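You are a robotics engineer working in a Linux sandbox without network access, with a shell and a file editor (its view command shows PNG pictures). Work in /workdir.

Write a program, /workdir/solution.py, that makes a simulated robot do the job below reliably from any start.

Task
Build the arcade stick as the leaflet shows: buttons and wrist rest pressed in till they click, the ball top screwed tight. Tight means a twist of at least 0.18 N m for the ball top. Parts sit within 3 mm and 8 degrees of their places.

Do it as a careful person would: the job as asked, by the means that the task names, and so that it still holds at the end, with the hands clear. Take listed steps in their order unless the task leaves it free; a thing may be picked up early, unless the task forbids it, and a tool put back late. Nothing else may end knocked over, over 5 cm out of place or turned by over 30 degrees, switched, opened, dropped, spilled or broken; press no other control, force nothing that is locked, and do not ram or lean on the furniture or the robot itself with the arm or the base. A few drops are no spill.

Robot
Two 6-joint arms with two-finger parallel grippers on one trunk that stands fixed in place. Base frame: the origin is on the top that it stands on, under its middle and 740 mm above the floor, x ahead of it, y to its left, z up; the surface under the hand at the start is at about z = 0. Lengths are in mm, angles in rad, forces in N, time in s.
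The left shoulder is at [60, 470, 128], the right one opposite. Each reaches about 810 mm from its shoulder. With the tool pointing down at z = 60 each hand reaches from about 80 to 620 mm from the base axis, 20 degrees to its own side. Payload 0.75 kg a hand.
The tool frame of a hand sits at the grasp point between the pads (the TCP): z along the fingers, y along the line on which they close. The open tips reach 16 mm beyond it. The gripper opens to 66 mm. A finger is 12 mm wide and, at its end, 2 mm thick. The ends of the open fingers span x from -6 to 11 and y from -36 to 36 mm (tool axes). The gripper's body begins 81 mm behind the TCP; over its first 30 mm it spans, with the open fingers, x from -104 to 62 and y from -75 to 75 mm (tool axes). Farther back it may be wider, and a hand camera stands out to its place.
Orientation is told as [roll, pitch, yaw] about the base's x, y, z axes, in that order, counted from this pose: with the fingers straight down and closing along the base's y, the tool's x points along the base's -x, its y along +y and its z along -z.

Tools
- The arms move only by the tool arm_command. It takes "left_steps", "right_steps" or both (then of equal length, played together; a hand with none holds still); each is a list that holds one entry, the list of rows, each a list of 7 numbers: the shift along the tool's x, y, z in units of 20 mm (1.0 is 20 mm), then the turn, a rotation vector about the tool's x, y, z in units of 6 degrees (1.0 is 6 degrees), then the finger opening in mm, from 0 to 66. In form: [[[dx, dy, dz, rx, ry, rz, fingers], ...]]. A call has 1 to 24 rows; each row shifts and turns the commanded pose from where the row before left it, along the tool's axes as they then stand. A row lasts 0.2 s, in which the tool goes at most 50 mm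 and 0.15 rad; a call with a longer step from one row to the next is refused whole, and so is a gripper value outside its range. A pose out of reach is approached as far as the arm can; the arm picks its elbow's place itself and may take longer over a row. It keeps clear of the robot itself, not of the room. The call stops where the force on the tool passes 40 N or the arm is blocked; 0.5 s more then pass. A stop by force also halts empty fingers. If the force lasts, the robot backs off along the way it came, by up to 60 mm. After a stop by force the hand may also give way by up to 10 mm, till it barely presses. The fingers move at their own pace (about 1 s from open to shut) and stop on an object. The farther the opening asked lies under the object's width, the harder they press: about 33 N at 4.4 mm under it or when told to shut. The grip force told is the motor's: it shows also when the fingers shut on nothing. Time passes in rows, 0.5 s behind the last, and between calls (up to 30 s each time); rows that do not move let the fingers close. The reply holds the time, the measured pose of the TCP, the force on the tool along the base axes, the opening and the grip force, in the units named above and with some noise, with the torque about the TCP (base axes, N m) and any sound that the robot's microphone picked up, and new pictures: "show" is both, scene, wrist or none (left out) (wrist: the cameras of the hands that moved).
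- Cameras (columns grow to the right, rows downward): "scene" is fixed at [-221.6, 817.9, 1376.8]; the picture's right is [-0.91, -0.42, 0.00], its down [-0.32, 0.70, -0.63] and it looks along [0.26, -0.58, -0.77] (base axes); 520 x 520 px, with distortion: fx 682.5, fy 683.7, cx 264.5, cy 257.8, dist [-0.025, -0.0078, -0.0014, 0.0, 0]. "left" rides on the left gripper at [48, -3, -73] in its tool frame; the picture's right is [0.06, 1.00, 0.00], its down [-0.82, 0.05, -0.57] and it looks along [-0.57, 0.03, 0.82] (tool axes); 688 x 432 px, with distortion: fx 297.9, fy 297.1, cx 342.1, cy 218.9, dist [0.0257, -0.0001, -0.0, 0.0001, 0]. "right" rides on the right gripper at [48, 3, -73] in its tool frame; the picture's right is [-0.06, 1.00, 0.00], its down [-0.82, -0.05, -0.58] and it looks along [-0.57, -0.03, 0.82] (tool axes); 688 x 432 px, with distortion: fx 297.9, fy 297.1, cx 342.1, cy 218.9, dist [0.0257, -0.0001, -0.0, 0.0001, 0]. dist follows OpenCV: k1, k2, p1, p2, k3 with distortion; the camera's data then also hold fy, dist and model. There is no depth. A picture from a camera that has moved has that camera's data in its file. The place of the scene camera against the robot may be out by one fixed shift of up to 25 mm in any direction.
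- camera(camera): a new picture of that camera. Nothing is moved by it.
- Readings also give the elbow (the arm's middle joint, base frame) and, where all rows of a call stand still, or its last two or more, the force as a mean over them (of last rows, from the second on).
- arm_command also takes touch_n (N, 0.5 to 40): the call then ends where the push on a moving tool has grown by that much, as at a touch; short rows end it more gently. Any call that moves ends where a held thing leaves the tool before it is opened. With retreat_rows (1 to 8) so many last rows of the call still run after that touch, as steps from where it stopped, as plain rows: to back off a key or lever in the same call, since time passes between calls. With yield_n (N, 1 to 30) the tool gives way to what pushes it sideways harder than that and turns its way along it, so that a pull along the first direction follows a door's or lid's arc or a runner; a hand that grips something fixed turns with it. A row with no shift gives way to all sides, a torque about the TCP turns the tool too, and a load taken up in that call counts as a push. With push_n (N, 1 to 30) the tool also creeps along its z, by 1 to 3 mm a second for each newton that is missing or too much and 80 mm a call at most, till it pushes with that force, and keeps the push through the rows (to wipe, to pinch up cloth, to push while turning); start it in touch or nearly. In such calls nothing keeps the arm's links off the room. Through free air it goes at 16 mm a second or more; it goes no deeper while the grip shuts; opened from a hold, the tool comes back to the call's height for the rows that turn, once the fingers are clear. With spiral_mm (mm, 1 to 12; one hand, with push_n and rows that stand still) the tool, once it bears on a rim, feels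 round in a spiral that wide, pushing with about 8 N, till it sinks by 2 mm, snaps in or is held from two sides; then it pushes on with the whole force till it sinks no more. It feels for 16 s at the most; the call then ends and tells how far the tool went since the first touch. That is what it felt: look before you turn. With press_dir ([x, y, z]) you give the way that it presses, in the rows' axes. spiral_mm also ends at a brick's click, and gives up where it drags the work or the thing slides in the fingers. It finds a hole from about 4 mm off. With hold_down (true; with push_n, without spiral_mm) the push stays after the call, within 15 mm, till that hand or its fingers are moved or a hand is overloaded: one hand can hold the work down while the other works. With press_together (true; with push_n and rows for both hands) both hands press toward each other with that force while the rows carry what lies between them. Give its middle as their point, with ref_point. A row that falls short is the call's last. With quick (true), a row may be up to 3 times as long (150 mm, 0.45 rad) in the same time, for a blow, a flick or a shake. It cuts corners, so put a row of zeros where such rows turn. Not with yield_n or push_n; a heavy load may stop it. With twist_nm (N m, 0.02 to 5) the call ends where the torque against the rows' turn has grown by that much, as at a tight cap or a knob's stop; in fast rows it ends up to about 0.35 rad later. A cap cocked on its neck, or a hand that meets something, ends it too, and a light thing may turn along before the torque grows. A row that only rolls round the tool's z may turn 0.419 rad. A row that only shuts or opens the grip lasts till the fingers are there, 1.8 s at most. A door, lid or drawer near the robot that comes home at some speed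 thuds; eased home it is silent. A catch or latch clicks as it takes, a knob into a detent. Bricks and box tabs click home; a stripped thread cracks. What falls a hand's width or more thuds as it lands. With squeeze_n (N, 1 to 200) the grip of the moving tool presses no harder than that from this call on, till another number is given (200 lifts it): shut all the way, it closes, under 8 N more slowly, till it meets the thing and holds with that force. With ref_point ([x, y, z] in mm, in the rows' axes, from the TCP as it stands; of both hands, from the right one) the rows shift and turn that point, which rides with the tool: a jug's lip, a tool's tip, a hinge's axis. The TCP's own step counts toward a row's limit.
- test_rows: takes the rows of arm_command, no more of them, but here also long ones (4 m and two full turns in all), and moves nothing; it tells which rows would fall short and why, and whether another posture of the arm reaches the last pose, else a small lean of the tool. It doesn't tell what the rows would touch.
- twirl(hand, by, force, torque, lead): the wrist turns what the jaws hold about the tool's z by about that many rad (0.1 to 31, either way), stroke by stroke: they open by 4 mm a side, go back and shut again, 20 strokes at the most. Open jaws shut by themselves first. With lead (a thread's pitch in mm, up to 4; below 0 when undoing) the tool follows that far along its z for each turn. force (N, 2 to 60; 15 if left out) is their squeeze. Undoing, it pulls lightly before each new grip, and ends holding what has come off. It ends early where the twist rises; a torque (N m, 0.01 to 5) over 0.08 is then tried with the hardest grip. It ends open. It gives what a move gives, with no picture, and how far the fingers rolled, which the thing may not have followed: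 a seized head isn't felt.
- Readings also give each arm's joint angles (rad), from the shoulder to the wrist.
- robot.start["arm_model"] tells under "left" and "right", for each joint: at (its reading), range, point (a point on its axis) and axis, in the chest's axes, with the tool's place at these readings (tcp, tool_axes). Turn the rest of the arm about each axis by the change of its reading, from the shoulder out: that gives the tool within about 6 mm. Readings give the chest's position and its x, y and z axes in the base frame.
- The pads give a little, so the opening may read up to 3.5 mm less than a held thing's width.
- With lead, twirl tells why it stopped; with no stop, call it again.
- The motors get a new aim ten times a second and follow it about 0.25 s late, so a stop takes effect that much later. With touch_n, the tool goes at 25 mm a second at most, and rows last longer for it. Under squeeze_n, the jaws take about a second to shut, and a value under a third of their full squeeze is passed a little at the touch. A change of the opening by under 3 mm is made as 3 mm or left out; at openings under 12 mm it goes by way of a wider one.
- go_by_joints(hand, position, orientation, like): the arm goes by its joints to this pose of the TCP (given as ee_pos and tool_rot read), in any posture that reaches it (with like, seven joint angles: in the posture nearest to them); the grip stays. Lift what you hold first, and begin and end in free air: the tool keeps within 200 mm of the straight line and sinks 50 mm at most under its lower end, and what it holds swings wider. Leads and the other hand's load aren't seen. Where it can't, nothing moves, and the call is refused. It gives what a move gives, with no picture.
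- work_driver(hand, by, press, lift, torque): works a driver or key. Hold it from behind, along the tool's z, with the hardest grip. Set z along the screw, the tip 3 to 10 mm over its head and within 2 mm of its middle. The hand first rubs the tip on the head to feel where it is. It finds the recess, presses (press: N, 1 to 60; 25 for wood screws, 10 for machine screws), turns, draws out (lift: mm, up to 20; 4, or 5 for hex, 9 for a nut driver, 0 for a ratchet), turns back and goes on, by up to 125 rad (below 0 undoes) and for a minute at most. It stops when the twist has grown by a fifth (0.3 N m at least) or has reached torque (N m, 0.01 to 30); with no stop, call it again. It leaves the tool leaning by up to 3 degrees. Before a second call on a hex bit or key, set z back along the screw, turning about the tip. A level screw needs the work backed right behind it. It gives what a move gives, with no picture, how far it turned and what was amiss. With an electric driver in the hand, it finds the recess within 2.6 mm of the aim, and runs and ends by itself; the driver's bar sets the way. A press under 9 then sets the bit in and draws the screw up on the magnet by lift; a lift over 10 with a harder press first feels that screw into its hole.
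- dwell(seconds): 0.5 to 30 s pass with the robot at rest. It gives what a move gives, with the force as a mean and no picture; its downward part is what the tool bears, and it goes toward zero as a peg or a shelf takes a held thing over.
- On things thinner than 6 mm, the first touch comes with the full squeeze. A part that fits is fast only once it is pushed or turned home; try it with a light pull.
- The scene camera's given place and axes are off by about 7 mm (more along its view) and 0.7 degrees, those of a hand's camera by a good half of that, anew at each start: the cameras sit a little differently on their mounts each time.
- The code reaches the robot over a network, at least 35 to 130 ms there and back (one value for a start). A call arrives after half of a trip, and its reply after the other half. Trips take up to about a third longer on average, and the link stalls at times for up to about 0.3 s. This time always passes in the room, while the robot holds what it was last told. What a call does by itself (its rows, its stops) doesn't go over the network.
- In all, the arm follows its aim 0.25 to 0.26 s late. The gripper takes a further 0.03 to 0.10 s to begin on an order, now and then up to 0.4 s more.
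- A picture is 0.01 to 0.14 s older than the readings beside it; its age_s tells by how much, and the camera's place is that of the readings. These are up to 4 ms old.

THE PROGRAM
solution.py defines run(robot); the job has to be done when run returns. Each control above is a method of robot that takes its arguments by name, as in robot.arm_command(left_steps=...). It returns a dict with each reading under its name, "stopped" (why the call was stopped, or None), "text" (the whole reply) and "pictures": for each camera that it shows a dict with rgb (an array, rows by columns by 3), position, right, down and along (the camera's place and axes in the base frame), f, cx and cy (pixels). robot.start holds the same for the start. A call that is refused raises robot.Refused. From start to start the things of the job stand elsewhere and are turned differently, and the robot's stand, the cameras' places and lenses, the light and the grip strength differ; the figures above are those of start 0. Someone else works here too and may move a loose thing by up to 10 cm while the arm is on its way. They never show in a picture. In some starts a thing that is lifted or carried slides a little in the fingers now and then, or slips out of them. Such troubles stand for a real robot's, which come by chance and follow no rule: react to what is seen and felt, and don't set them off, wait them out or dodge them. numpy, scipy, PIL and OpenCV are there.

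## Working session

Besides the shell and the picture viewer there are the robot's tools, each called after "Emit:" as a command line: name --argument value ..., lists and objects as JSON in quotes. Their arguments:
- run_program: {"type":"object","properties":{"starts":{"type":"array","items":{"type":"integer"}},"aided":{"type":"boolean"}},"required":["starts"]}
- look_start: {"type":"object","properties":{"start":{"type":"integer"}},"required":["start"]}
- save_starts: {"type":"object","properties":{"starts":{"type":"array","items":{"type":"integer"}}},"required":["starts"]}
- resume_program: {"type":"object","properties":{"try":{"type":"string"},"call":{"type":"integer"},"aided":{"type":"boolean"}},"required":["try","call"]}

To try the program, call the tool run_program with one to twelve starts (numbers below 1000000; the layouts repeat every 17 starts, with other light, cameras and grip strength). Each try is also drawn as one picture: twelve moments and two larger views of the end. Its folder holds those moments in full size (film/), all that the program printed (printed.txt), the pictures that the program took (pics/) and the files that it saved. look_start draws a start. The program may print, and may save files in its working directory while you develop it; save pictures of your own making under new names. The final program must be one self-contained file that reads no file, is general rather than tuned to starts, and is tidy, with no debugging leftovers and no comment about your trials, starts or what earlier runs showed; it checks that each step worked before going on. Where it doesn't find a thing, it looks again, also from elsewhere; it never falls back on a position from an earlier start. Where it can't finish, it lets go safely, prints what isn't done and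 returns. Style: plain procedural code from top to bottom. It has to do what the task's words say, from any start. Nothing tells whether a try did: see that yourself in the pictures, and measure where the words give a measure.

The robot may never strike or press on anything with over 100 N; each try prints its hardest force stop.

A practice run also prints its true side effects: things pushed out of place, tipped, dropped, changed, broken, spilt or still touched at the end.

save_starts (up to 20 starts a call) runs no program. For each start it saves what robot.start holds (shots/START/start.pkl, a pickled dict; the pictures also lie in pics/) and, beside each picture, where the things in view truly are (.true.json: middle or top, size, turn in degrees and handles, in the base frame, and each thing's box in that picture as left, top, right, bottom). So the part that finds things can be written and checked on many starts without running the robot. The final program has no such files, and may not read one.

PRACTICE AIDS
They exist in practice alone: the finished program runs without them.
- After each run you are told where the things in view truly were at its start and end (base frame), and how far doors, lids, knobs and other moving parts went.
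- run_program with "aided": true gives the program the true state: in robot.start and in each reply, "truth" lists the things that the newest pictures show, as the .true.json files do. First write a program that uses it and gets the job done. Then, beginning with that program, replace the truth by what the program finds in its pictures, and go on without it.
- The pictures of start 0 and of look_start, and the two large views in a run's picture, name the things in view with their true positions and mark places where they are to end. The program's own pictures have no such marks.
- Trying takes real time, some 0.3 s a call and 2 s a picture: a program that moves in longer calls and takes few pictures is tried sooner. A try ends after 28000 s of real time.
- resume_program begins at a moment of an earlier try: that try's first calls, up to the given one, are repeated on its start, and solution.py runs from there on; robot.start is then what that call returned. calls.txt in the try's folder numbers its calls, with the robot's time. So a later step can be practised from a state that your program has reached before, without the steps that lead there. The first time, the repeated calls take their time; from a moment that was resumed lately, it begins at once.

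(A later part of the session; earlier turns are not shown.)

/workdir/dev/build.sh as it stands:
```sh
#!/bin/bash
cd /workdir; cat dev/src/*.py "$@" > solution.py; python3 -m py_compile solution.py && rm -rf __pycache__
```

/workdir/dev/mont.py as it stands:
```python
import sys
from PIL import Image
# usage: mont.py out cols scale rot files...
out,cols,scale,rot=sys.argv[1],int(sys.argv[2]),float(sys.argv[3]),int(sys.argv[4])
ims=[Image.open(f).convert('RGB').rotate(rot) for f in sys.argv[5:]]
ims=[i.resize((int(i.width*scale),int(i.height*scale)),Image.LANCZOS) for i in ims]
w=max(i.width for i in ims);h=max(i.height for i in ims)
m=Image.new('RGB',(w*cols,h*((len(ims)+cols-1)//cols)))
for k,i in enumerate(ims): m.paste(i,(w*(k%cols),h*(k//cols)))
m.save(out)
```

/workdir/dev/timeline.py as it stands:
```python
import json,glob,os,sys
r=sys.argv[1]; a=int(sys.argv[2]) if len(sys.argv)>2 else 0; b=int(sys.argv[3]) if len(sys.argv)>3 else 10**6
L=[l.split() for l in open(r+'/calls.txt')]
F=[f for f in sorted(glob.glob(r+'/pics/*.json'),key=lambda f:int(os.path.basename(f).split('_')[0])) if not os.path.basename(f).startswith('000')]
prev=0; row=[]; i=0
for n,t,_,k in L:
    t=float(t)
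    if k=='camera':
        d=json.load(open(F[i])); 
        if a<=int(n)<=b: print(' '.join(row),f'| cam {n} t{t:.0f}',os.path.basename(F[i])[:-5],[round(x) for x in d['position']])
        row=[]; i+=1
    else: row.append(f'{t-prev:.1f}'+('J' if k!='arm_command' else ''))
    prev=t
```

```bash
cd /workdir && dev/build.sh && cp solution.py dev/plain_069.py && diff dev/plain_062.py solution.py; awk 'length>120' solution.py | wc -l
```

```text
1154c1154
<         heights[(along > -90) & (along < 0) & (np.abs(across) < LEAFLET_HALF + 40)] = 0
---
>         heights[(along > -90) & (along <= 0) & (np.abs(across) < LEAFLET_HALF + 40)] = 0
1551c1551
<     pitches = PITCHES[:3] if kind == "wrist rest" else PITCHES
---
>     pitches = PITCHES[:7] if kind == "wrist rest" else PITCHES
1561c1561,1562
<         cost = max(costs) + 4 * abs(pitch) + 8 * failures
---
>         # The hand leans far over the wrist rest only where it can take it no other way.
>         cost = max(costs) + 4 * abs(pitch) + 8 * failures + 60 * (kind == "wrist rest" and abs(pitch) > 0.2)
0
```

Emit:
run_program --starts '[260,244,245,246]'

```text
start 260: the program ran to its end; ended at 1027 s after 653 calls; force stops 0; side effects: none; picture: runs/069_start260/film.png
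truly, at the start (base frame, mm): arcade stick case middle [208.0, -194.0, 44.0], turned -170.0 degrees; lever sleeve middle [450.0, -146.0, 13.0], turned 126.0 degrees; dust disc middle [291.0, -387.0, 28.0], turned -93.0 degrees; arcade button middle [206.0, 116.0, 12.0], turned -7.0 degrees; arcade button middle [353.0, 62.0, 12.0], turned -24.0 degrees; arcade button middle [395.0, -206.0, 12.0], turned 156.0 degrees; arcade button middle [464.0, 90.0, 12.0], turned -9.0 degrees; arcade button middle [427.0, 173.0, 12.0], turned 15.0 degrees; arcade button middle [242.0, 21.0, 12.0], turned -110.0 degrees; menu button middle [306.0, 131.0, 12.0], turned -117.0 degrees; menu button middle [347.0, -49.0, 12.0], turned -121.0 degrees; wrist rest middle [487.0, -127.0, 8.0], turned -91.0 degrees; ball top middle [337.0, -478.0, 17.0], turned -13.0 degrees; solid state drive middle [325.0, 232.0, 54.0], turned -90.0 degrees; peg holder middle [291.0, -387.0, 17.0], turned -93.0 degrees; solid state drive middle [325.0, 275.0, 54.0], turned -90.0 degrees
truly, at the end (base frame, mm): arcade stick case middle [207.0, -195.0, 44.0], turned -170.0 degrees; lever sleeve middle [286.0, -190.0, 63.0], turned 44.0 degrees; dust disc middle [286.0, -189.0, 51.0], turned -54.0 degrees; arcade button middle [158.0, -196.0, 46.0], turned 23.0 degrees; arcade button middle [121.0, -202.0, 46.0], turned -52.0 degrees; arcade button middle [123.0, -240.0, 46.0], turned 174.0 degrees; arcade button middle [190.0, -176.0, 46.0], turned -5.0 degrees; arcade button middle [190.0, -214.0, 46.0], turned 115.0 degrees; arcade button middle [159.0, -234.0, 46.0], turned -126.0 degrees; menu button middle [263.0, -254.0, 46.0], turned -133.0 degrees; menu button middle [227.0, -260.0,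 46.0], turned -136.0 degrees; wrist rest middle [196.0, -130.0, 54.0], turned -170.0 degrees; ball top middle [286.0, -190.0, 93.0], turned 20.0 degrees; memory bar middle [285.0, 405.0, 31.0], turned -90.0 degrees; memory bar middle [285.0, 365.0, 31.0], turned -90.0 degrees; thumb nut middle [277.0, 318.0, 29.0], turned -90.0 degrees
The arcade stick is built. The ball top is tight at 0.43 N m.

start 244: the program ran to its end; ended at 864 s after 571 calls; force stops 0; side effects: none; picture: runs/069_start244/film.png
truly, at the start (base frame, mm): arcade stick case middle [305.0, -154.0, 44.0], turned -87.0 degrees; lever sleeve middle [208.0, -374.0, 13.0], turned -63.0 degrees; dust disc middle [262.0, -394.0, 28.0], turned -73.0 degrees; arcade button middle [349.0, 58.0, 12.0], turned -39.0 degrees; arcade button middle [251.0, 170.0, 12.0], turned 104.0 degrees; arcade button middle [91.0, -62.0, 12.0], turned 7.0 degrees; arcade button middle [248.0, 97.0, 12.0], turned 59.0 degrees; arcade button middle [202.0, 35.0, 12.0], turned 58.0 degrees; arcade button middle [111.0, -156.0, 12.0], turned -12.0 degrees; menu button middle [111.0, 147.0, 12.0], turned -141.0 degrees; menu button middle [488.0, -11.0, 12.0], turned 35.0 degrees; wrist rest middle [443.0, -231.0, 8.0], turned 90.0 degrees; ball top middle [449.0, -400.0, 16.0], turned 106.0 degrees; solid state drive middle [325.0, 232.0, 54.0], turned -90.0 degrees; solid state drive middle [325.0, 275.0, 54.0], turned -90.0 degrees; processor middle [240.0, 255.0, 28.0], turned -90.0 degrees
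truly, at the end (base frame, mm): arcade stick case middle [305.0, -155.0, 44.0], turned -87.0 degrees; lever sleeve middle [308.0, -77.0, 63.0], turned -95.0 degrees; dust disc middle [309.0, -77.0, 51.0], turned -42.0 degrees; arcade button middle [322.0, -174.0, 46.0], turned -40.0 degrees; arcade button middle [338.0, -207.0, 46.0], turned -30.0 degrees; arcade button middle [340.0, -244.0, 46.0], turned 111.0 degrees; arcade button middle [283.0, -170.0, 46.0], turned 32.0 degrees; arcade button middle [299.0, -204.0, 46.0], turned 89.0 degrees; arcade button middle [302.0, -241.0, 46.0], turned -41.0 degrees; menu button middle [369.0, -106.0, 46.0], turned -173.0 degrees; menu button middle [371.0, -143.0, 46.0], turned 106.0 degrees; wrist rest middle [239.0, -159.0, 54.0], turned 93.0 degrees; ball top middle [308.0, -77.0, 93.0], turned 128.0 degrees; memory bar middle [285.0, 365.0, 31.0], turned -90.0 degrees; thumb nut middle [277.0, 318.0, 29.0], turned -90.0 degrees; peg holder middle [257.0, -397.0, 17.0], turned -72.0 degrees
The arcade stick is built. The ball top is tight at 0.35 N m.

start 245: the program ran to its end; ended at 1241 s after 816 calls; force stops 0; side effects: none; picture: runs/069_start245/film.png
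truly, at the start (base frame, mm): arcade stick case middle [310.0, -150.0, 44.0], turned -90.0 degrees; lever sleeve middle [461.0, -268.0, 29.0], turned -170.0 degrees; dust disc middle [308.0, -358.0, 28.0], turned -106.0 degrees; arcade button middle [124.0, -51.0, 12.0], turned 134.0 degrees; arcade button middle [396.0, 15.0, 12.0], turned 174.0 degrees; arcade button middle [187.0, 76.0, 12.0], turned -41.0 degrees; arcade button middle [251.0, 140.0, 12.0], turned -10.0 degrees; arcade button middle [419.0, 111.0, 12.0], turned 120.0 degrees; menu button middle [270.0, 83.0, 12.0], turned -172.0 degrees; menu button middle [348.0, 147.0, 12.0], turned 117.0 degrees; wrist rest middle [459.0, -185.0, 8.0], turned -92.0 degrees; ball top middle [167.0, -137.0, 16.0], turned 26.0 degrees; solid state drive middle [325.0, 232.0, 54.0], turned -90.0 degrees; solid state drive middle [325.0, 275.0, 54.0], turned -90.0 degrees; leaflet middle [594.0, -98.0, 133.0], turned -91.0 degrees; processor middle [240.0, 255.0, 28.0], turned -90.0 degrees
truly, at the end (base frame, mm): arcade stick case middle [329.0, -144.0, 44.0], turned -92.0 degrees; lever sleeve middle [340.0, -66.0, 63.0], turned -75.0 degrees; dust disc middle [341.0, -67.0, 51.0], turned -67.0 degrees; arcade button middle [344.0, -165.0, 46.0], turned 167.0 degrees; arcade button middle [357.0, -199.0, 46.0], turned -137.0 degrees; arcade button middle [306.0, -157.0, 46.0], turned 96.0 degrees; arcade button middle [355.0, -236.0, 46.0], turned -43.0 degrees; arcade button middle [319.0, -193.0, 46.0], turned -25.0 degrees; arcade button middle [317.0, -230.0, 46.0], turned 121.0 degrees; menu button middle [398.0, -102.0, 46.0], turned 171.0 degrees; menu button middle [396.0, -139.0, 46.0], turned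 -92.0 degrees; wrist rest middle [263.0, -142.0, 54.0], turned 88.0 degrees; ball top middle [340.0, -67.0, 93.0], turned 1.0 degrees; memory bar middle [285.0, 365.0, 31.0], turned -90.0 degrees; thumb nut middle [277.0, 318.0, 29.0], turned -90.0 degrees; solid state drive middle [325.0, 275.0, 54.0], turned -90.0 degrees
The views of the case do not agree; looking again.
The arcade stick is built. The ball top is tight at 0.37 N m.

start 246: the program ran to its end; ended at 1101 s after 688 calls; force stops 0; side effects: none; picture: runs/069_start246/film.png
truly, at the start (base frame, mm): arcade stick case middle [283.0, -155.0, 44.0], turned 5.0 degrees; lever sleeve middle [431.0, -198.0, 6.0], turned -84.0 degrees; dust disc middle [308.0, -327.0, 28.0], turned -81.0 degrees; arcade button middle [103.0, -26.0, 12.0], turned -15.0 degrees; arcade button middle [565.0, 109.0, 12.0], turned -149.0 degrees; arcade button middle [207.0, 48.0, 12.0], turned -103.0 degrees; arcade button middle [140.0, 42.0, 12.0], turned -113.0 degrees; arcade button middle [118.0, 154.0, 12.0], turned -46.0 degrees; arcade button middle [290.0, 47.0, 12.0], turned -84.0 degrees; menu button middle [330.0, 106.0, 12.0], turned -51.0 degrees; menu button middle [446.0, 35.0, 12.0], turned 71.0 degrees; wrist rest middle [457.0, -150.0, 8.0], turned -87.0 degrees; ball top middle [385.0, -401.0, 16.0], turned 93.0 degrees; memory bar middle [285.0, 405.0, 31.0], turned -90.0 degrees; twin-fan graphics card middle [446.0, 318.0, 62.0], turned -90.0 degrees; memory bar middle [285.0, 365.0, 31.0], turned -90.0 degrees
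truly, at the end (base frame, mm): arcade stick case middle [282.0, -158.0, 44.0], turned 6.0 degrees; lever sleeve middle [203.0, -159.0, 63.0], turned -43.0 degrees; dust disc middle [203.0, -159.0, 51.0], turned -66.0 degrees; arcade button middle [300.0, -140.0, 46.0], turned 61.0 degrees; arcade button middle [332.0, -123.0, 46.0], turned -31.0 degrees; arcade button middle [369.0, -119.0, 46.0], turned 36.0 degrees; arcade button middle [298.0, -179.0, 46.0], turned -143.0 degrees; arcade button middle [331.0, -161.0, 46.0], turned 15.0 degrees; arcade button middle [368.0, -157.0, 46.0], turned -167.0 degrees; menu button middle [230.0, -96.0, 46.0], turned -51.0 degrees; menu button middle [267.0, -92.0, 46.0], turned 61.0 degrees; wrist rest middle [289.0, -224.0, 54.0], turned -174.0 degrees; ball top middle [203.0, -158.0, 93.0], turned 144.0 degrees; memory bar middle [285.0, 405.0, 31.0], turned -90.0 degrees; memory bar middle [285.0, 365.0, 31.0], turned -90.0 degrees; thumb nut middle [277.0, 318.0, 29.0], turned -90.0 degrees
The ball top slipped out of the fingers.
The arcade stick is built. The ball top is tight at 0.31 N m.
```

```bash
cd /workdir; python3 dev/timeline.py runs/069_start245 | cut -c1-150
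```

```text
0.8J 0.8J 2.8 2.8 | cam 5 t7 006_right [348, -162, 353]
1.2 | cam 7 t8 008_right [344, -92, 353]
1.8 | cam 9 t10 010_right [217, -219, 353]
1.8 | cam 11 t12 012_right [150, -218, 354]
1.7 | cam 13 t14 015_right [191, -107, 353]
2.0 | cam 15 t16 017_right [192, -328, 355]
4.7 | cam 17 t21 020_right [154, 25, 199]
2.0 | cam 19 t23 022_right [76, -149, 201]
4.4 | cam 21 t27 025_right [308, -453, 232]
3.8 6.3 | cam 24 t38 029_left [263, 249, 355]
1.7 | cam 26 t39 031_left [261, 168, 355]
1.4 | cam 28 t41 033_left [211, 98, 356]
1.8 | cam 30 t42 036_left [197, 16, 354]
5.1 | cam 32 t48 039_left [310, 150, 214]
1.6 | cam 34 t49 041_left [399, 68, 185]
3.0 | cam 36 t52 043_left [144, 18, 180]
3.2 9.1 | cam 39 t65 048_right [150, 32, 191]
3.8 | cam 41 t68 050_right [346, -162, 354]
1.2 | cam 43 t70 053_right [345, -91, 354]
1.7 | cam 45 t72 055_right [217, -219, 355]
1.8 | cam 47 t73 057_right [152, -219, 355]
1.8 | cam 49 t75 060_right [191, -108, 352]
2.0 | cam 51 t77 062_right [192, -329, 355]
4.9 | cam 53 t82 065_right [180, 32, 196]
2.0 | cam 55 t84 067_right [43, -141, 234]
4.5 | cam 57 t89 070_right [336, -446, 236]
3.8 5.4 | cam 60 t98 074_left [262, 250, 352]
1.8 | cam 62 t100 076_left [261, 167, 355]
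1.4 | cam 64 t101 078_left [210, 98, 358]
1.7 | cam 66 t103 080_left [196, 16, 353]
5.0 | cam 68 t108 083_left [337, 152, 213]
2.2 | cam 70 t110 085_left [128, 61, 213]
2.4 | cam 72 t113 087_left [348, 98, 290]
3.0 8.7 | cam 75 t124 092_right [181, 35, 198]
17.5 | cam 77 t142 095_right [252, 23, 135]
1.1 2.3 1.2 1.7 1.2 1.6 1.7 1.5 2.2 1.3 | cam 88 t158 108_right [375, -147, 158]
1.1 0.9 1.0 1.0 0.9 1.0 0.9 1.0 1.2 1.3 1.0 1.2 0.9 1.4 2.2 1.5 | cam 105 t177 127_right [377, -148, 174]
2.1 1.5 1.4 1.2 0.9 1.0 1.0 0.9 1.0 1.0 0.9 2.4 4.5 2.8 1.2 | cam 121 t200 145_left [331, 190, 143]
1.1 2.1 1.2 1.6 0.9 1.6 1.8 | cam 129 t211 154_left [331, 191, 130]
1.7 2.8 1.0 1.5 1.2 1.2 1.1 1.4 2.3 5.6 4.0 | cam 141 t235 168_right [103, 1, 145]
1.0 2.0 1.1 1.0 1.6 0.9 1.8 1.6 1.9 1.3 2.8 1.2 | cam 154 t253 182_right [417, -182, 164]
1.1 1.0 0.9 1.0 1.0 0.9 1.0 0.9 1.0 1.2 0.9 1.2 1.0 1.3 2.2 1.6 | cam 171 t271 200_right [418, -182, 183]
2.0 1.6 1.4 1.3 1.0 1.2 0.9 1.0 1.0 0.9 2.4 3.8 | cam 184 t290 215_right [90, -240, 146]
1.0 2.2 1.2 1.5 1.8 1.1 2.4 | cam 192 t301 223_right [320, -196, 164]
1.2 1.1 1.0 0.9 1.0 1.0 0.9 1.6 1.0 0.9 1.2 1.0 1.4 2.2 1.5 | cam 208 t319 240_right [320, -196, 180]
2.1 1.6 1.3 1.4 2.2 1.0 0.9 1.0 1.0 0.9 2.4 4.2 | cam 221 t339 254_right [81, -54, 140]
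1.2 2.3 1.2 1.6 1.9 1.3 3.2 1.0 | cam 230 t353 264_right [366, -242, 166]
1.1 1.0 0.9 1.0 1.0 0.9 1.0 1.6 1.1 1.0 0.9 1.0 1.4 2.1 1.4 | cam 246 t370 281_right [365, -243, 181]
2.1 1.5 1.4 1.2 0.9 1.0 1.0 0.9 2.2 4.5 1.0 | cam 258 t388 294_right [176, 32, 144]
1.1 2.3 1.2 1.5 2.2 1.3 3.0 0.9 | cam 267 t401 304_right [353, -279, 164]
1.2 0.9 1.0 1.0 1.0 1.0 0.9 1.0 1.8 1.2 1.0 1.0 0.9 1.4 2.2 1.3 | cam 284 t420 321_right [353, -279, 182]
2.1 1.6 1.4 1.3 1.0 1.2 0.9 2.2 2.1 2.1 1.4 | cam 296 t438 334_right [393, -48, 135]
1.0 3.0 1.1 1.0 2.0 1.5 1.6 1.5 2.7 1.4 | cam 307 t455 346_right [263, -169, 159]
1.1 0.9 1.0 1.0 1.0 0.9 1.0 1.1 1.0 1.2 0.9 1.0 1.3 2.2 1.6 | cam 323 t472 363_right [260, -171, 174]
2.0 1.6 1.4 0.9 1.4 1.0 0.9 1.0 2.1 4.0 | cam 334 t488 374_right [224, 47, 108]
1.1 2.3 1.2 1.2 1.5 2.0 1.3 2.8 0.9 | cam 344 t503 385_right [290, -258, 139]
1.1 1.0 0.9 1.0 1.0 0.9 1.0 1.0 1.1 1.4 1.0 0.9 1.0 1.3 2.2 1.6 | cam 361 t521 402_right [290, -259, 154]
2.1 1.5 1.4 1.4 1.0 0.9 1.0 2.2 3.9 3.1 1.1 | cam 373 t541 415_left [384, 143, 146]
1.0 2.2 1.1 1.6 2.0 | cam 379 t549 421_left [385, 142, 129]
3.1 2.2 0.9 1.2 1.8 1.3 2.4 5.2 4.0 | cam 389 t571 432_right [151, -22, 145]
1.0 2.2 1.2 1.1 1.6 2.0 1.2 2.6 1.0 | cam 399 t585 443_right [352, -271, 167]
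1.2 0.9 1.0 1.0 0.9 1.1 0.9 1.2 1.0 0.9 1.0 1.0 1.3 2.2 1.6 | cam 415 t602 459_right [352, -271, 182]
2.1 1.6 1.4 1.3 1.0 1.0 0.9 2.2 5.0 | cam 425 t619 470_right [360, -268, 150]
1.4 2.3 1.2 1.2 1.5 2.0 | cam 432 t628 477_right [406, -267, 141]
3.4 1.7 1.4 1.8 1.2 1.0 1.3 1.4 2.4 1.3 3.3 1.4 | cam 445 t650 491_right [457, -231, 139]
1.1 2.1 1.4 1.2 1.1 1.2 1.2 1.1 1.2 3.0 1.3 5.4 1.6 | cam 459 t673 505_right [463, -142, 138]
1.1 2.3 1.2 1.1 1.2 1.2 1.1 1.0 1.2 2.5 1.4 5.4 1.4 | cam 473 t695 520_right [456, -231, 139]
1.0 2.3 1.2 1.2 1.1 1.2 1.2 1.1 1.2 2.6 1.3 5.4 1.4 | cam 487 t717 534_right [464, -142, 136]
1.0 2.2 1.2 1.0 0.9 1.4 2.0 1.5 5.3 1.4 | cam 498 t735 546_right [270, -186, 158]
1.4 5.4 1.2 | cam 502 t743 550_right [276, -97, 183]
 | cam 503 t743 551_right [276, -97, 183]
6.6 1.2 1.5 1.0 1.0 2.1 1.4 2.4 3.8 1.9 | cam 514 t766 563_left [264, 247, 356]
1.8 | cam 516 t768 565_left [263, 166, 358]
1.4 | cam 518 t770 567_left [214, 95, 360]
1.8 | cam 520 t771 569_left [198, 15, 360]
3.0 2.8 | cam 523 t777 572_right [347, -166, 353]
1.2 | cam 525 t778 574_right [346, -94, 351]
1.8 | cam 527 t780 576_right [211, -227, 356]
1.7 | cam 529 t782 578_right [152, -219, 356]
1.8 | cam 531 t784 580_right [193, -110, 354]
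2.0 | cam 533 t786 582_right [194, -333, 357]
7.2 | cam 535 t793 584_right [160, -23, 139]
1.0 2.8 1.1 1.6 2.0 | cam 541 t802 591_right [162, -28, 120]
2.0 2.4 1.1 1.1 1.4 1.4 2.3 1.7 | cam 550 t815 600_right [164, -22, 139]
1.0 2.8 1.2 1.5 2.0 1.3 2.0 1.0 | cam 559 t828 609_right [264, -186, 164]
1.4 0.9 1.2 1.0 0.9 1.0 1.1 3.8 1.0 0.9 1.0 0.9 1.0 2.8 2.2 2.1 0.8J 1.6 | cam 578 t854 629_right [263, -175, 188]
2.1 1.6 1.1 1.2 1.2 2.5 1.0 0.9 1.2 1.0 0.9 1.0 1.0 2.3 3.9 | cam 594 t877 645_right [413, -436, 143]
1.4 2.4 1.1 1.4 1.5 1.8 1.3 3.2 | cam 603 t891 655_right [343, -109, 202]
1.1 1.0 1.0 1.1 1.0 1.0 1.3 1.8 1.6 1.2 0.9 2.0 0.9 1.0 1.2 1.1 1.0 1.0 0.9 1.4 1.0 1.3 3.0 1.8 | cam 628 t922 680_right [342, -113, 221]
3.8 | cam 630 t925 682_right [269, -380, 161]
1.0 2.2 1.1 1.6 1.8 1.1 2.6 | cam 638 t937 690_right [311, -97, 188]
1.3 0.9 1.0 0.9 1.0 1.0 1.0 1.7 1.2 1.3 1.0 1.2 0.9 1.0 1.4 16.7 2.8 0.8J | cam 657 t974 710_right [315, -95, 204]
4.1 1.0 1.8 1.1 1.2 2.0 1.4 2.5 3.1 | cam 667 t992 721_right [154, -20, 140]
1.4 2.2 1.2 0.9 1.0 1.0 0.9 1.6 2.0 1.3 1.9 | cam 679 t1008 733_right [311, -97, 200]
1.4 0.9 1.0 1.3 1.2 1.0 1.2 1.1 1.2 0.9 1.0 1.0 0.9 1.0 1.0 0.9 1.4 1.4 2.7 1.4 | cam 700 t1032 754_right [310, -97, 209]
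3.6 1.1 | cam 703 t1036 757_right [154, -182, 136]
1.0 2.2 1.2 0.9 1.6 1.8 2.6 4.5 | cam 712 t1052 767_right [284, -80, 267]
1.0 | cam 714 t1053 769_left [421, 162, 256]
3.8 | cam 716 t1057 771_left [421, 161, 256]
5.4 1.8 | cam 719 t1064 774_left [421, 161, 256]
4.5 3.8 | cam 722 t1073 777_right [329, -110, 188]
1.1 0.9 1.0 1.0 0.9 1.0 0.9 1.0 1.2 1.9 1.4 1.4 4.3 1.8 2.3 1.4 | cam 739 t1097 795_right [328, -22, 205]
5.4 2.8 | cam 742 t1105 798_right [389, -51, 206]
2.1 1.5 4.6 1.3 4.6 | cam 748 t1119 804_right [389, -51, 170]
1.4 0.9 1.0 1.6 4.5 2.2 4.6 | cam 756 t1135 812_right [388, -52, 176]
1.0 1.2 1.0 1.5 4.6 1.8 4.6 | cam 764 t1151 820_right [388, -53, 177]
1.2 1.0 1.5 4.6 1.4 4.5 | cam 771 t1165 828_right [387, -50, 173]
1.0 0.9 1.0 1.0 0.9 1.6 4.5 1.4 4.6 | cam 781 t1182 838_right [389, -50, 172]
1.2 1.5 5.0 2.2 4.6 | cam 787 t1197 844_right [387, -52, 175]
1.0 1.0 1.0 1.5 5.0 1.8 4.5 | cam 795 t1213 852_right [387, -51, 176]
```

```bash
cd /workdir && python3 dev/timeline.py runs/069_start246 480 640 | cut -c1-150
```

```text
3.4 | cam 480 t714 526_right [269, -345, 155]
2.1 | cam 482 t716 528_right [266, -346, 157]
1.1 2.1 1.2 1.6 1.8 1.3 2.0 | cam 490 t727 536_right [169, -183, 188]
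1.1 1.0 1.2 1.2 1.0 0.9 1.2 1.0 1.0 1.5 7.7 1.3 2.8 0.8J 1.6 | cam 506 t752 553_right [170, -184, 207]
4.1 | cam 508 t756 555_right [337, -411, 136]
1.1 2.4 1.2 1.6 2.0 3.6 4.6 | cam 516 t773 563_right [271, -72, 270]
1.0 | cam 518 t774 565_left [417, 176, 259]
3.8 | cam 520 t778 567_left [418, 176, 259]
3.7 4.6 1.8 3.4 4.7 | cam 526 t796 574_left [357, 38, 229]
5.4 1.8 | cam 529 t804 577_left [329, -10, 232]
5.1 3.6 | cam 532 t812 580_right [283, -64, 148]
1.1 2.2 1.2 1.0 1.2 1.1 1.6 2.4 0.8J 2.4 4.7 | cam 544 t832 593_right [274, -70, 258]
1.1 | cam 546 t833 595_left [415, 177, 262]
3.8 | cam 548 t837 597_left [416, 176, 262]
5.5 1.8 | cam 551 t844 600_left [416, 176, 262]
4.7 | cam 553 t849 602_right [335, -67, 313]
7.2 1.2 1.8 1.2 1.2 1.3 1.4 2.0 4.3 | cam 563 t871 612_right [331, -310, 75]
1.1 2.2 1.2 0.9 1.6 1.8 | cam 570 t880 620_right [331, -340, 70]
6.1 2.0 1.1 1.2 1.4 1.4 2.2 2.5 | cam 579 t898 629_right [284, -434, 139]
1.1 2.2 1.2 1.5 1.8 3.6 4.7 | cam 587 t914 637_right [271, -69, 257]
1.1 | cam 589 t915 639_left [417, 178, 260]
3.9 | cam 591 t919 641_left [417, 177, 260]
5.7 1.7 | cam 594 t927 645_left [417, 177, 260]
4.7 4.9 | cam 597 t936 648_right [161, -176, 196]
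1.1 1.0 1.1 1.0 0.9 1.0 1.4 1.0 1.0 1.2 3.9 1.6 2.0 1.4 | cam 612 t956 663_right [181, -115, 204]
5.5 2.8 | cam 615 t964 666_right [245, -131, 208]
2.1 1.0 0.9 1.2 1.6 4.6 1.4 4.5 | cam 624 t982 676_right [245, -131, 176]
1.0 1.0 1.4 5.4 1.4 4.5 | cam 631 t997 683_right [247, -132, 178]
1.0 1.4 6.6 1.4 4.6 | cam 637 t1012 689_right [245, -132, 179]
```

```bash
cd /workdir && R=runs/069_start245/pics; python3 dev/mont.py pics/chk245.png 3 0.75 180 $R/470_right.png $R/477_right.png $R/491_right.png $R/505_right.png $R/520_right.png $R/534_right.png $R/546_right.png $R/550_right.png $R/584_right.png $R/609_right.png $R/690_right.png $R/710_right.png; R=runs/069_start246/pics; python3 dev/mont.py pics/chk246.png 3 0.75 180 $R/555_right.png $R/563_right.png $R/565_left.png $R/567_left.png $R/574_left.png $R/580_right.png; sed -n 518,527p runs/069_start246/calls.txt
```

```text
518 774.2 s camera
519 778.0 s arm_command
520 778.1 s camera
521 781.8 s arm_command
522 786.4 s arm_command
523 788.2 s arm_command
524 791.6 s arm_command
525 796.3 s arm_command
526 796.4 s camera
527 801.8 s arm_command
```

View /workdir/pics/chk245.png

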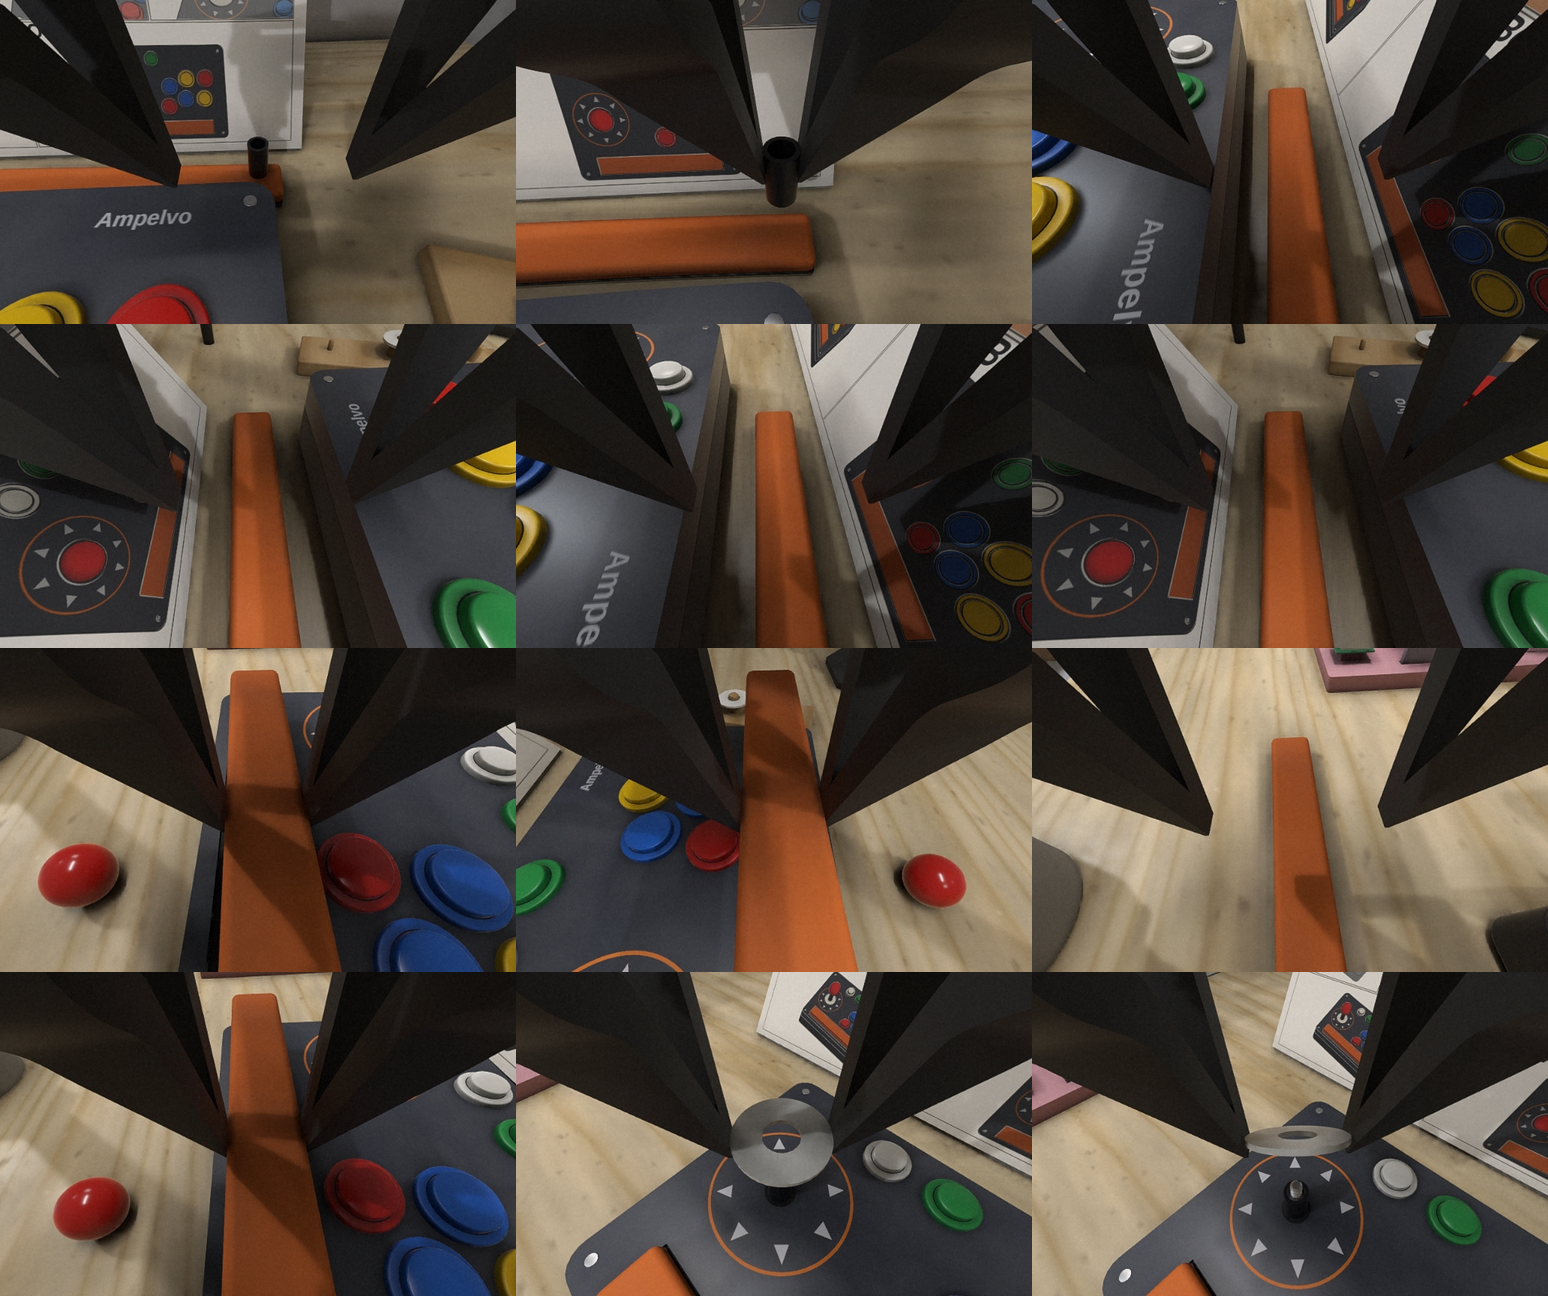

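View /workdir/pics/chk246.png

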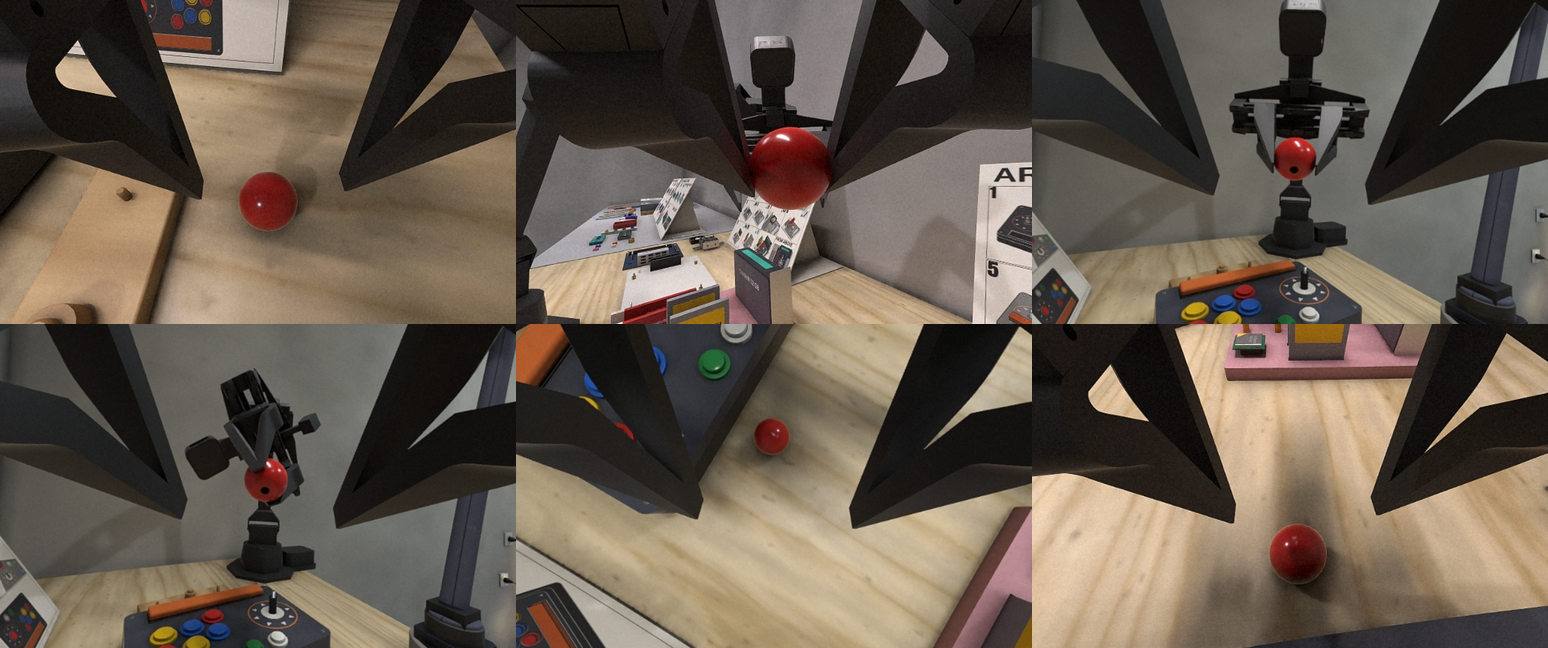

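```bash
cd /workdir && ls -d runs/*_start218 runs/*_start223 runs/*_start192; for n in 218 223; do d=$(ls -d runs/*_start$n | head -1); echo $d; python3 dev/timeline.py $d 400 700 | grep -n -B2 -A5 "_left" | cut -c1-150 | head -24; done; grep -l "slipped" runs/*/printed.txt runs/*/trace.txt | xargs grep -h -c slipped | wc -l; grep "slipped" runs/*/printed.txt
```

```text
runs/051_start192
runs/058_start218
runs/059_start223
runs/061_start192
runs/058_start218
5-4.1 | cam 454 t631 501_right [199, -514, 140]
6-1.0 2.2 1.2 1.6 1.8 4.1 4.4 | cam 462 t647 509_right [273, -62, 258]
7:1.0 | cam 464 t648 511_left [412, 166, 253]
8:3.8 | cam 466 t652 513_left [412, 166, 253]
9:5.5 1.4 4.5 1.7 5.4 4.7 | cam 473 t675 521_left [349, 28, 223]
10:5.4 1.8 | cam 476 t683 524_left [328, -24, 226]
11-5.3 3.8 | cam 479 t692 527_right [233, -9, 145]
12-1.0 2.3 1.2 1.2 1.4 1.4 1.0 1.6 2.1 0.8J 2.4 4.4 | cam 492 t713 541_right [272, -63, 258]
13:1.0 | cam 494 t714 543_left [412, 168, 254]
14:3.8 | cam 496 t718 545_left [412, 168, 254]
15:5.5 1.7 | cam 499 t725 548_left [412, 167, 254]
16-4.5 | cam 501 t730 551_right [326, -53, 320]
17:15.3 1.8 1.2 1.1 1.2 1.4 2.4 4.2 3.4 | cam 511 t762 561_left [179, 26, 155]
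18:1.0 2.6 1.2 1.0 1.0 1.5 2.0 | cam 519 t772 570_left [166, 22, 141]
19-4.2 2.0 1.2 1.1 1.8 1.4 2.2 5.7 4.0 | cam 529 t796 580_right [136, -12, 134]
20-1.1 2.4 1.2 1.1 1.0 1.6 2.0 2.4 4.4 | cam 539 t813 591_right [273, -65, 259]
21:1.1 | cam 541 t814 593_left [411, 168, 254]
22:3.9 | cam 543 t818 595_left [411, 167, 254]
23:5.6 1.8 | cam 546 t825 598_left [412, 167, 254]
24-4.5 5.5 1.8 | cam 550 t837 602_right [279, -99, 196]
25-1.1 1.0 1.0 0.9 1.6 1.0 1.2 0.9 1.4 1.4 2.1 1.4 | cam 563 t852 615_right [295, -89, 218]
26-5.4 2.8 | cam 566 t860 619_right [357, -117, 206]
27-1.6 1.7 4.6 1.4 4.6 | cam 572 t874 625_right [356, -116, 177]
28-1.0 1.0 1.6 6.1 1.4 4.6 | cam 579 t890 632_right [357, -115, 177]
runs/059_start223
5-5.2 1.2 | cam 446 t660 494_right [484, -206, 144]
6-1.2 2.2 1.3 1.6 2.0 1.1 4.6 4.5 | cam 455 t679 503_right [278, -71, 260]
7:1.2 | cam 457 t680 505_left [414, 168, 245]
8:3.9 | cam 459 t684 507_left [414, 167, 245]
9:5.5 1.8 | cam 462 t691 510_left [415, 167, 245]
10-4.6 | cam 464 t696 513_right [340, -65, 312]
11-6.2 1.9 1.2 1.2 1.5 1.4 2.2 1.5 2.8 1.3 | cam 475 t717 524_right [124, -92, 152]
12-1.6 2.3 1.2 1.0 1.1 1.6 1.8 3.1 4.5 | cam 485 t736 535_right [279, -71, 267]
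13:1.2 | cam 487 t737 537_left [414, 167, 245]
14:3.9 | cam 489 t741 539_left [414, 167, 245]
15:5.7 1.9 | cam 492 t749 542_left [414, 166, 245]
16-4.6 | cam 494 t753 544_right [340, -67, 314]
17-5.5 1.8 1.8 1.3 1.2 1.5 1.0 3.4 | cam 503 t771 553_right [142, -12, 147]
18-1.4 2.2 1.3 1.6 1.2 1.1 1.6 1.9 2.4 4.5 | cam 514 t790 565_right [278, -69, 259]
19:1.2 | cam 516 t792 567_left [414, 168, 247]
20:4.2 5.7 1.8 1.8 4.5 5.5 4.7 | cam 524 t820 576_left [345, 24, 235]
21:5.5 0.9 | cam 527 t826 579_left [308, -20, 214]
22:1.1 2.6 | cam 530 t830 582_left [247, 263, 358]
23:1.8 | cam 532 t832 584_left [259, 170, 355]
24:1.5 | cam 534 t834 586_left [204, 105, 355]
25:1.8 | cam 536 t836 588_left [195, 19, 352]
26-3.0 2.9 | cam 539 t842 591_right [342, -160, 366]
27-1.2 | cam 541 t843 593_right [340, -88, 368]
28-2.0 | cam 543 t845 595_right [203, -229, 362]
18
runs/031_start108/printed.txt:The sleeve slipped out of the fingers.
runs/036_start121/printed.txt:The dust disc slipped out of the fingers.
runs/041_start144/printed.txt:The dust disc slipped out of the fingers.
runs/048_start171/printed.txt:The white menu button slipped out of the fingers.
runs/048_start171/printed.txt:The green menu button slipped out of the fingers.
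runs/048_start171/printed.txt:The blue arcade button slipped out of the fingers.
runs/048_start171/printed.txt:The yellow arcade button slipped out of the fingers.
runs/048_start171/printed.txt:The red arcade button slipped out of the fingers.
runs/048_start171/printed.txt:The red arcade button slipped out of the fingers.
runs/048_start171/printed.txt:The sleeve slipped out of the fingers.
runs/048_start173/printed.txt:The blue arcade button slipped out of the fingers.
runs/048_start173/printed.txt:The yellow arcade button slipped out of the fingers.
runs/048_start173/printed.txt:The red arcade button slipped out of the fingers.
runs/048_start173/printed.txt:The red arcade button slipped out of the fingers.
runs/048_start173/printed.txt:The blue arcade button slipped out of the fingers.
runs/048_start173/printed.txt:The yellow arcade button slipped out of the fingers.
runs/048_start173/printed.txt:The dust disc slipped out of the fingers.
runs/048_start173/printed.txt:The ball top slipped out of the fingers.
runs/048_start180/printed.txt:The white menu button slipped out of the fingers.
runs/048_start180/printed.txt:The green menu button slipped out of the fingers.
runs/048_start180/printed.txt:The red arcade button slipped out of the fingers.
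runs/048_start180/printed.txt:The blue arcade button slipped out of the fingers.
runs/048_start180/printed.txt:The yellow arcade button slipped out of the fingers.
runs/048_start180/printed.txt:The wrist rest slipped out of the fingers.
runs/048_start180/printed.txt:The sleeve slipped out of the fingers.
runs/048_start180/printed.txt:The dust disc slipped out of the fingers.
runs/048_start180/printed.txt:The ball top slipped out of the fingers.
runs/051_start192/printed.txt:The ball top slipped out of the fingers.
runs/056_start178/printed.txt:The wrist rest slipped out of the fingers.
runs/058_start218/printed.txt:The ball top slipped out of the fingers.
runs/059_start223/printed.txt:The ball top slipped out of the fingers.
runs/069_start246/printed.txt:The ball top slipped out of the fingers.
```

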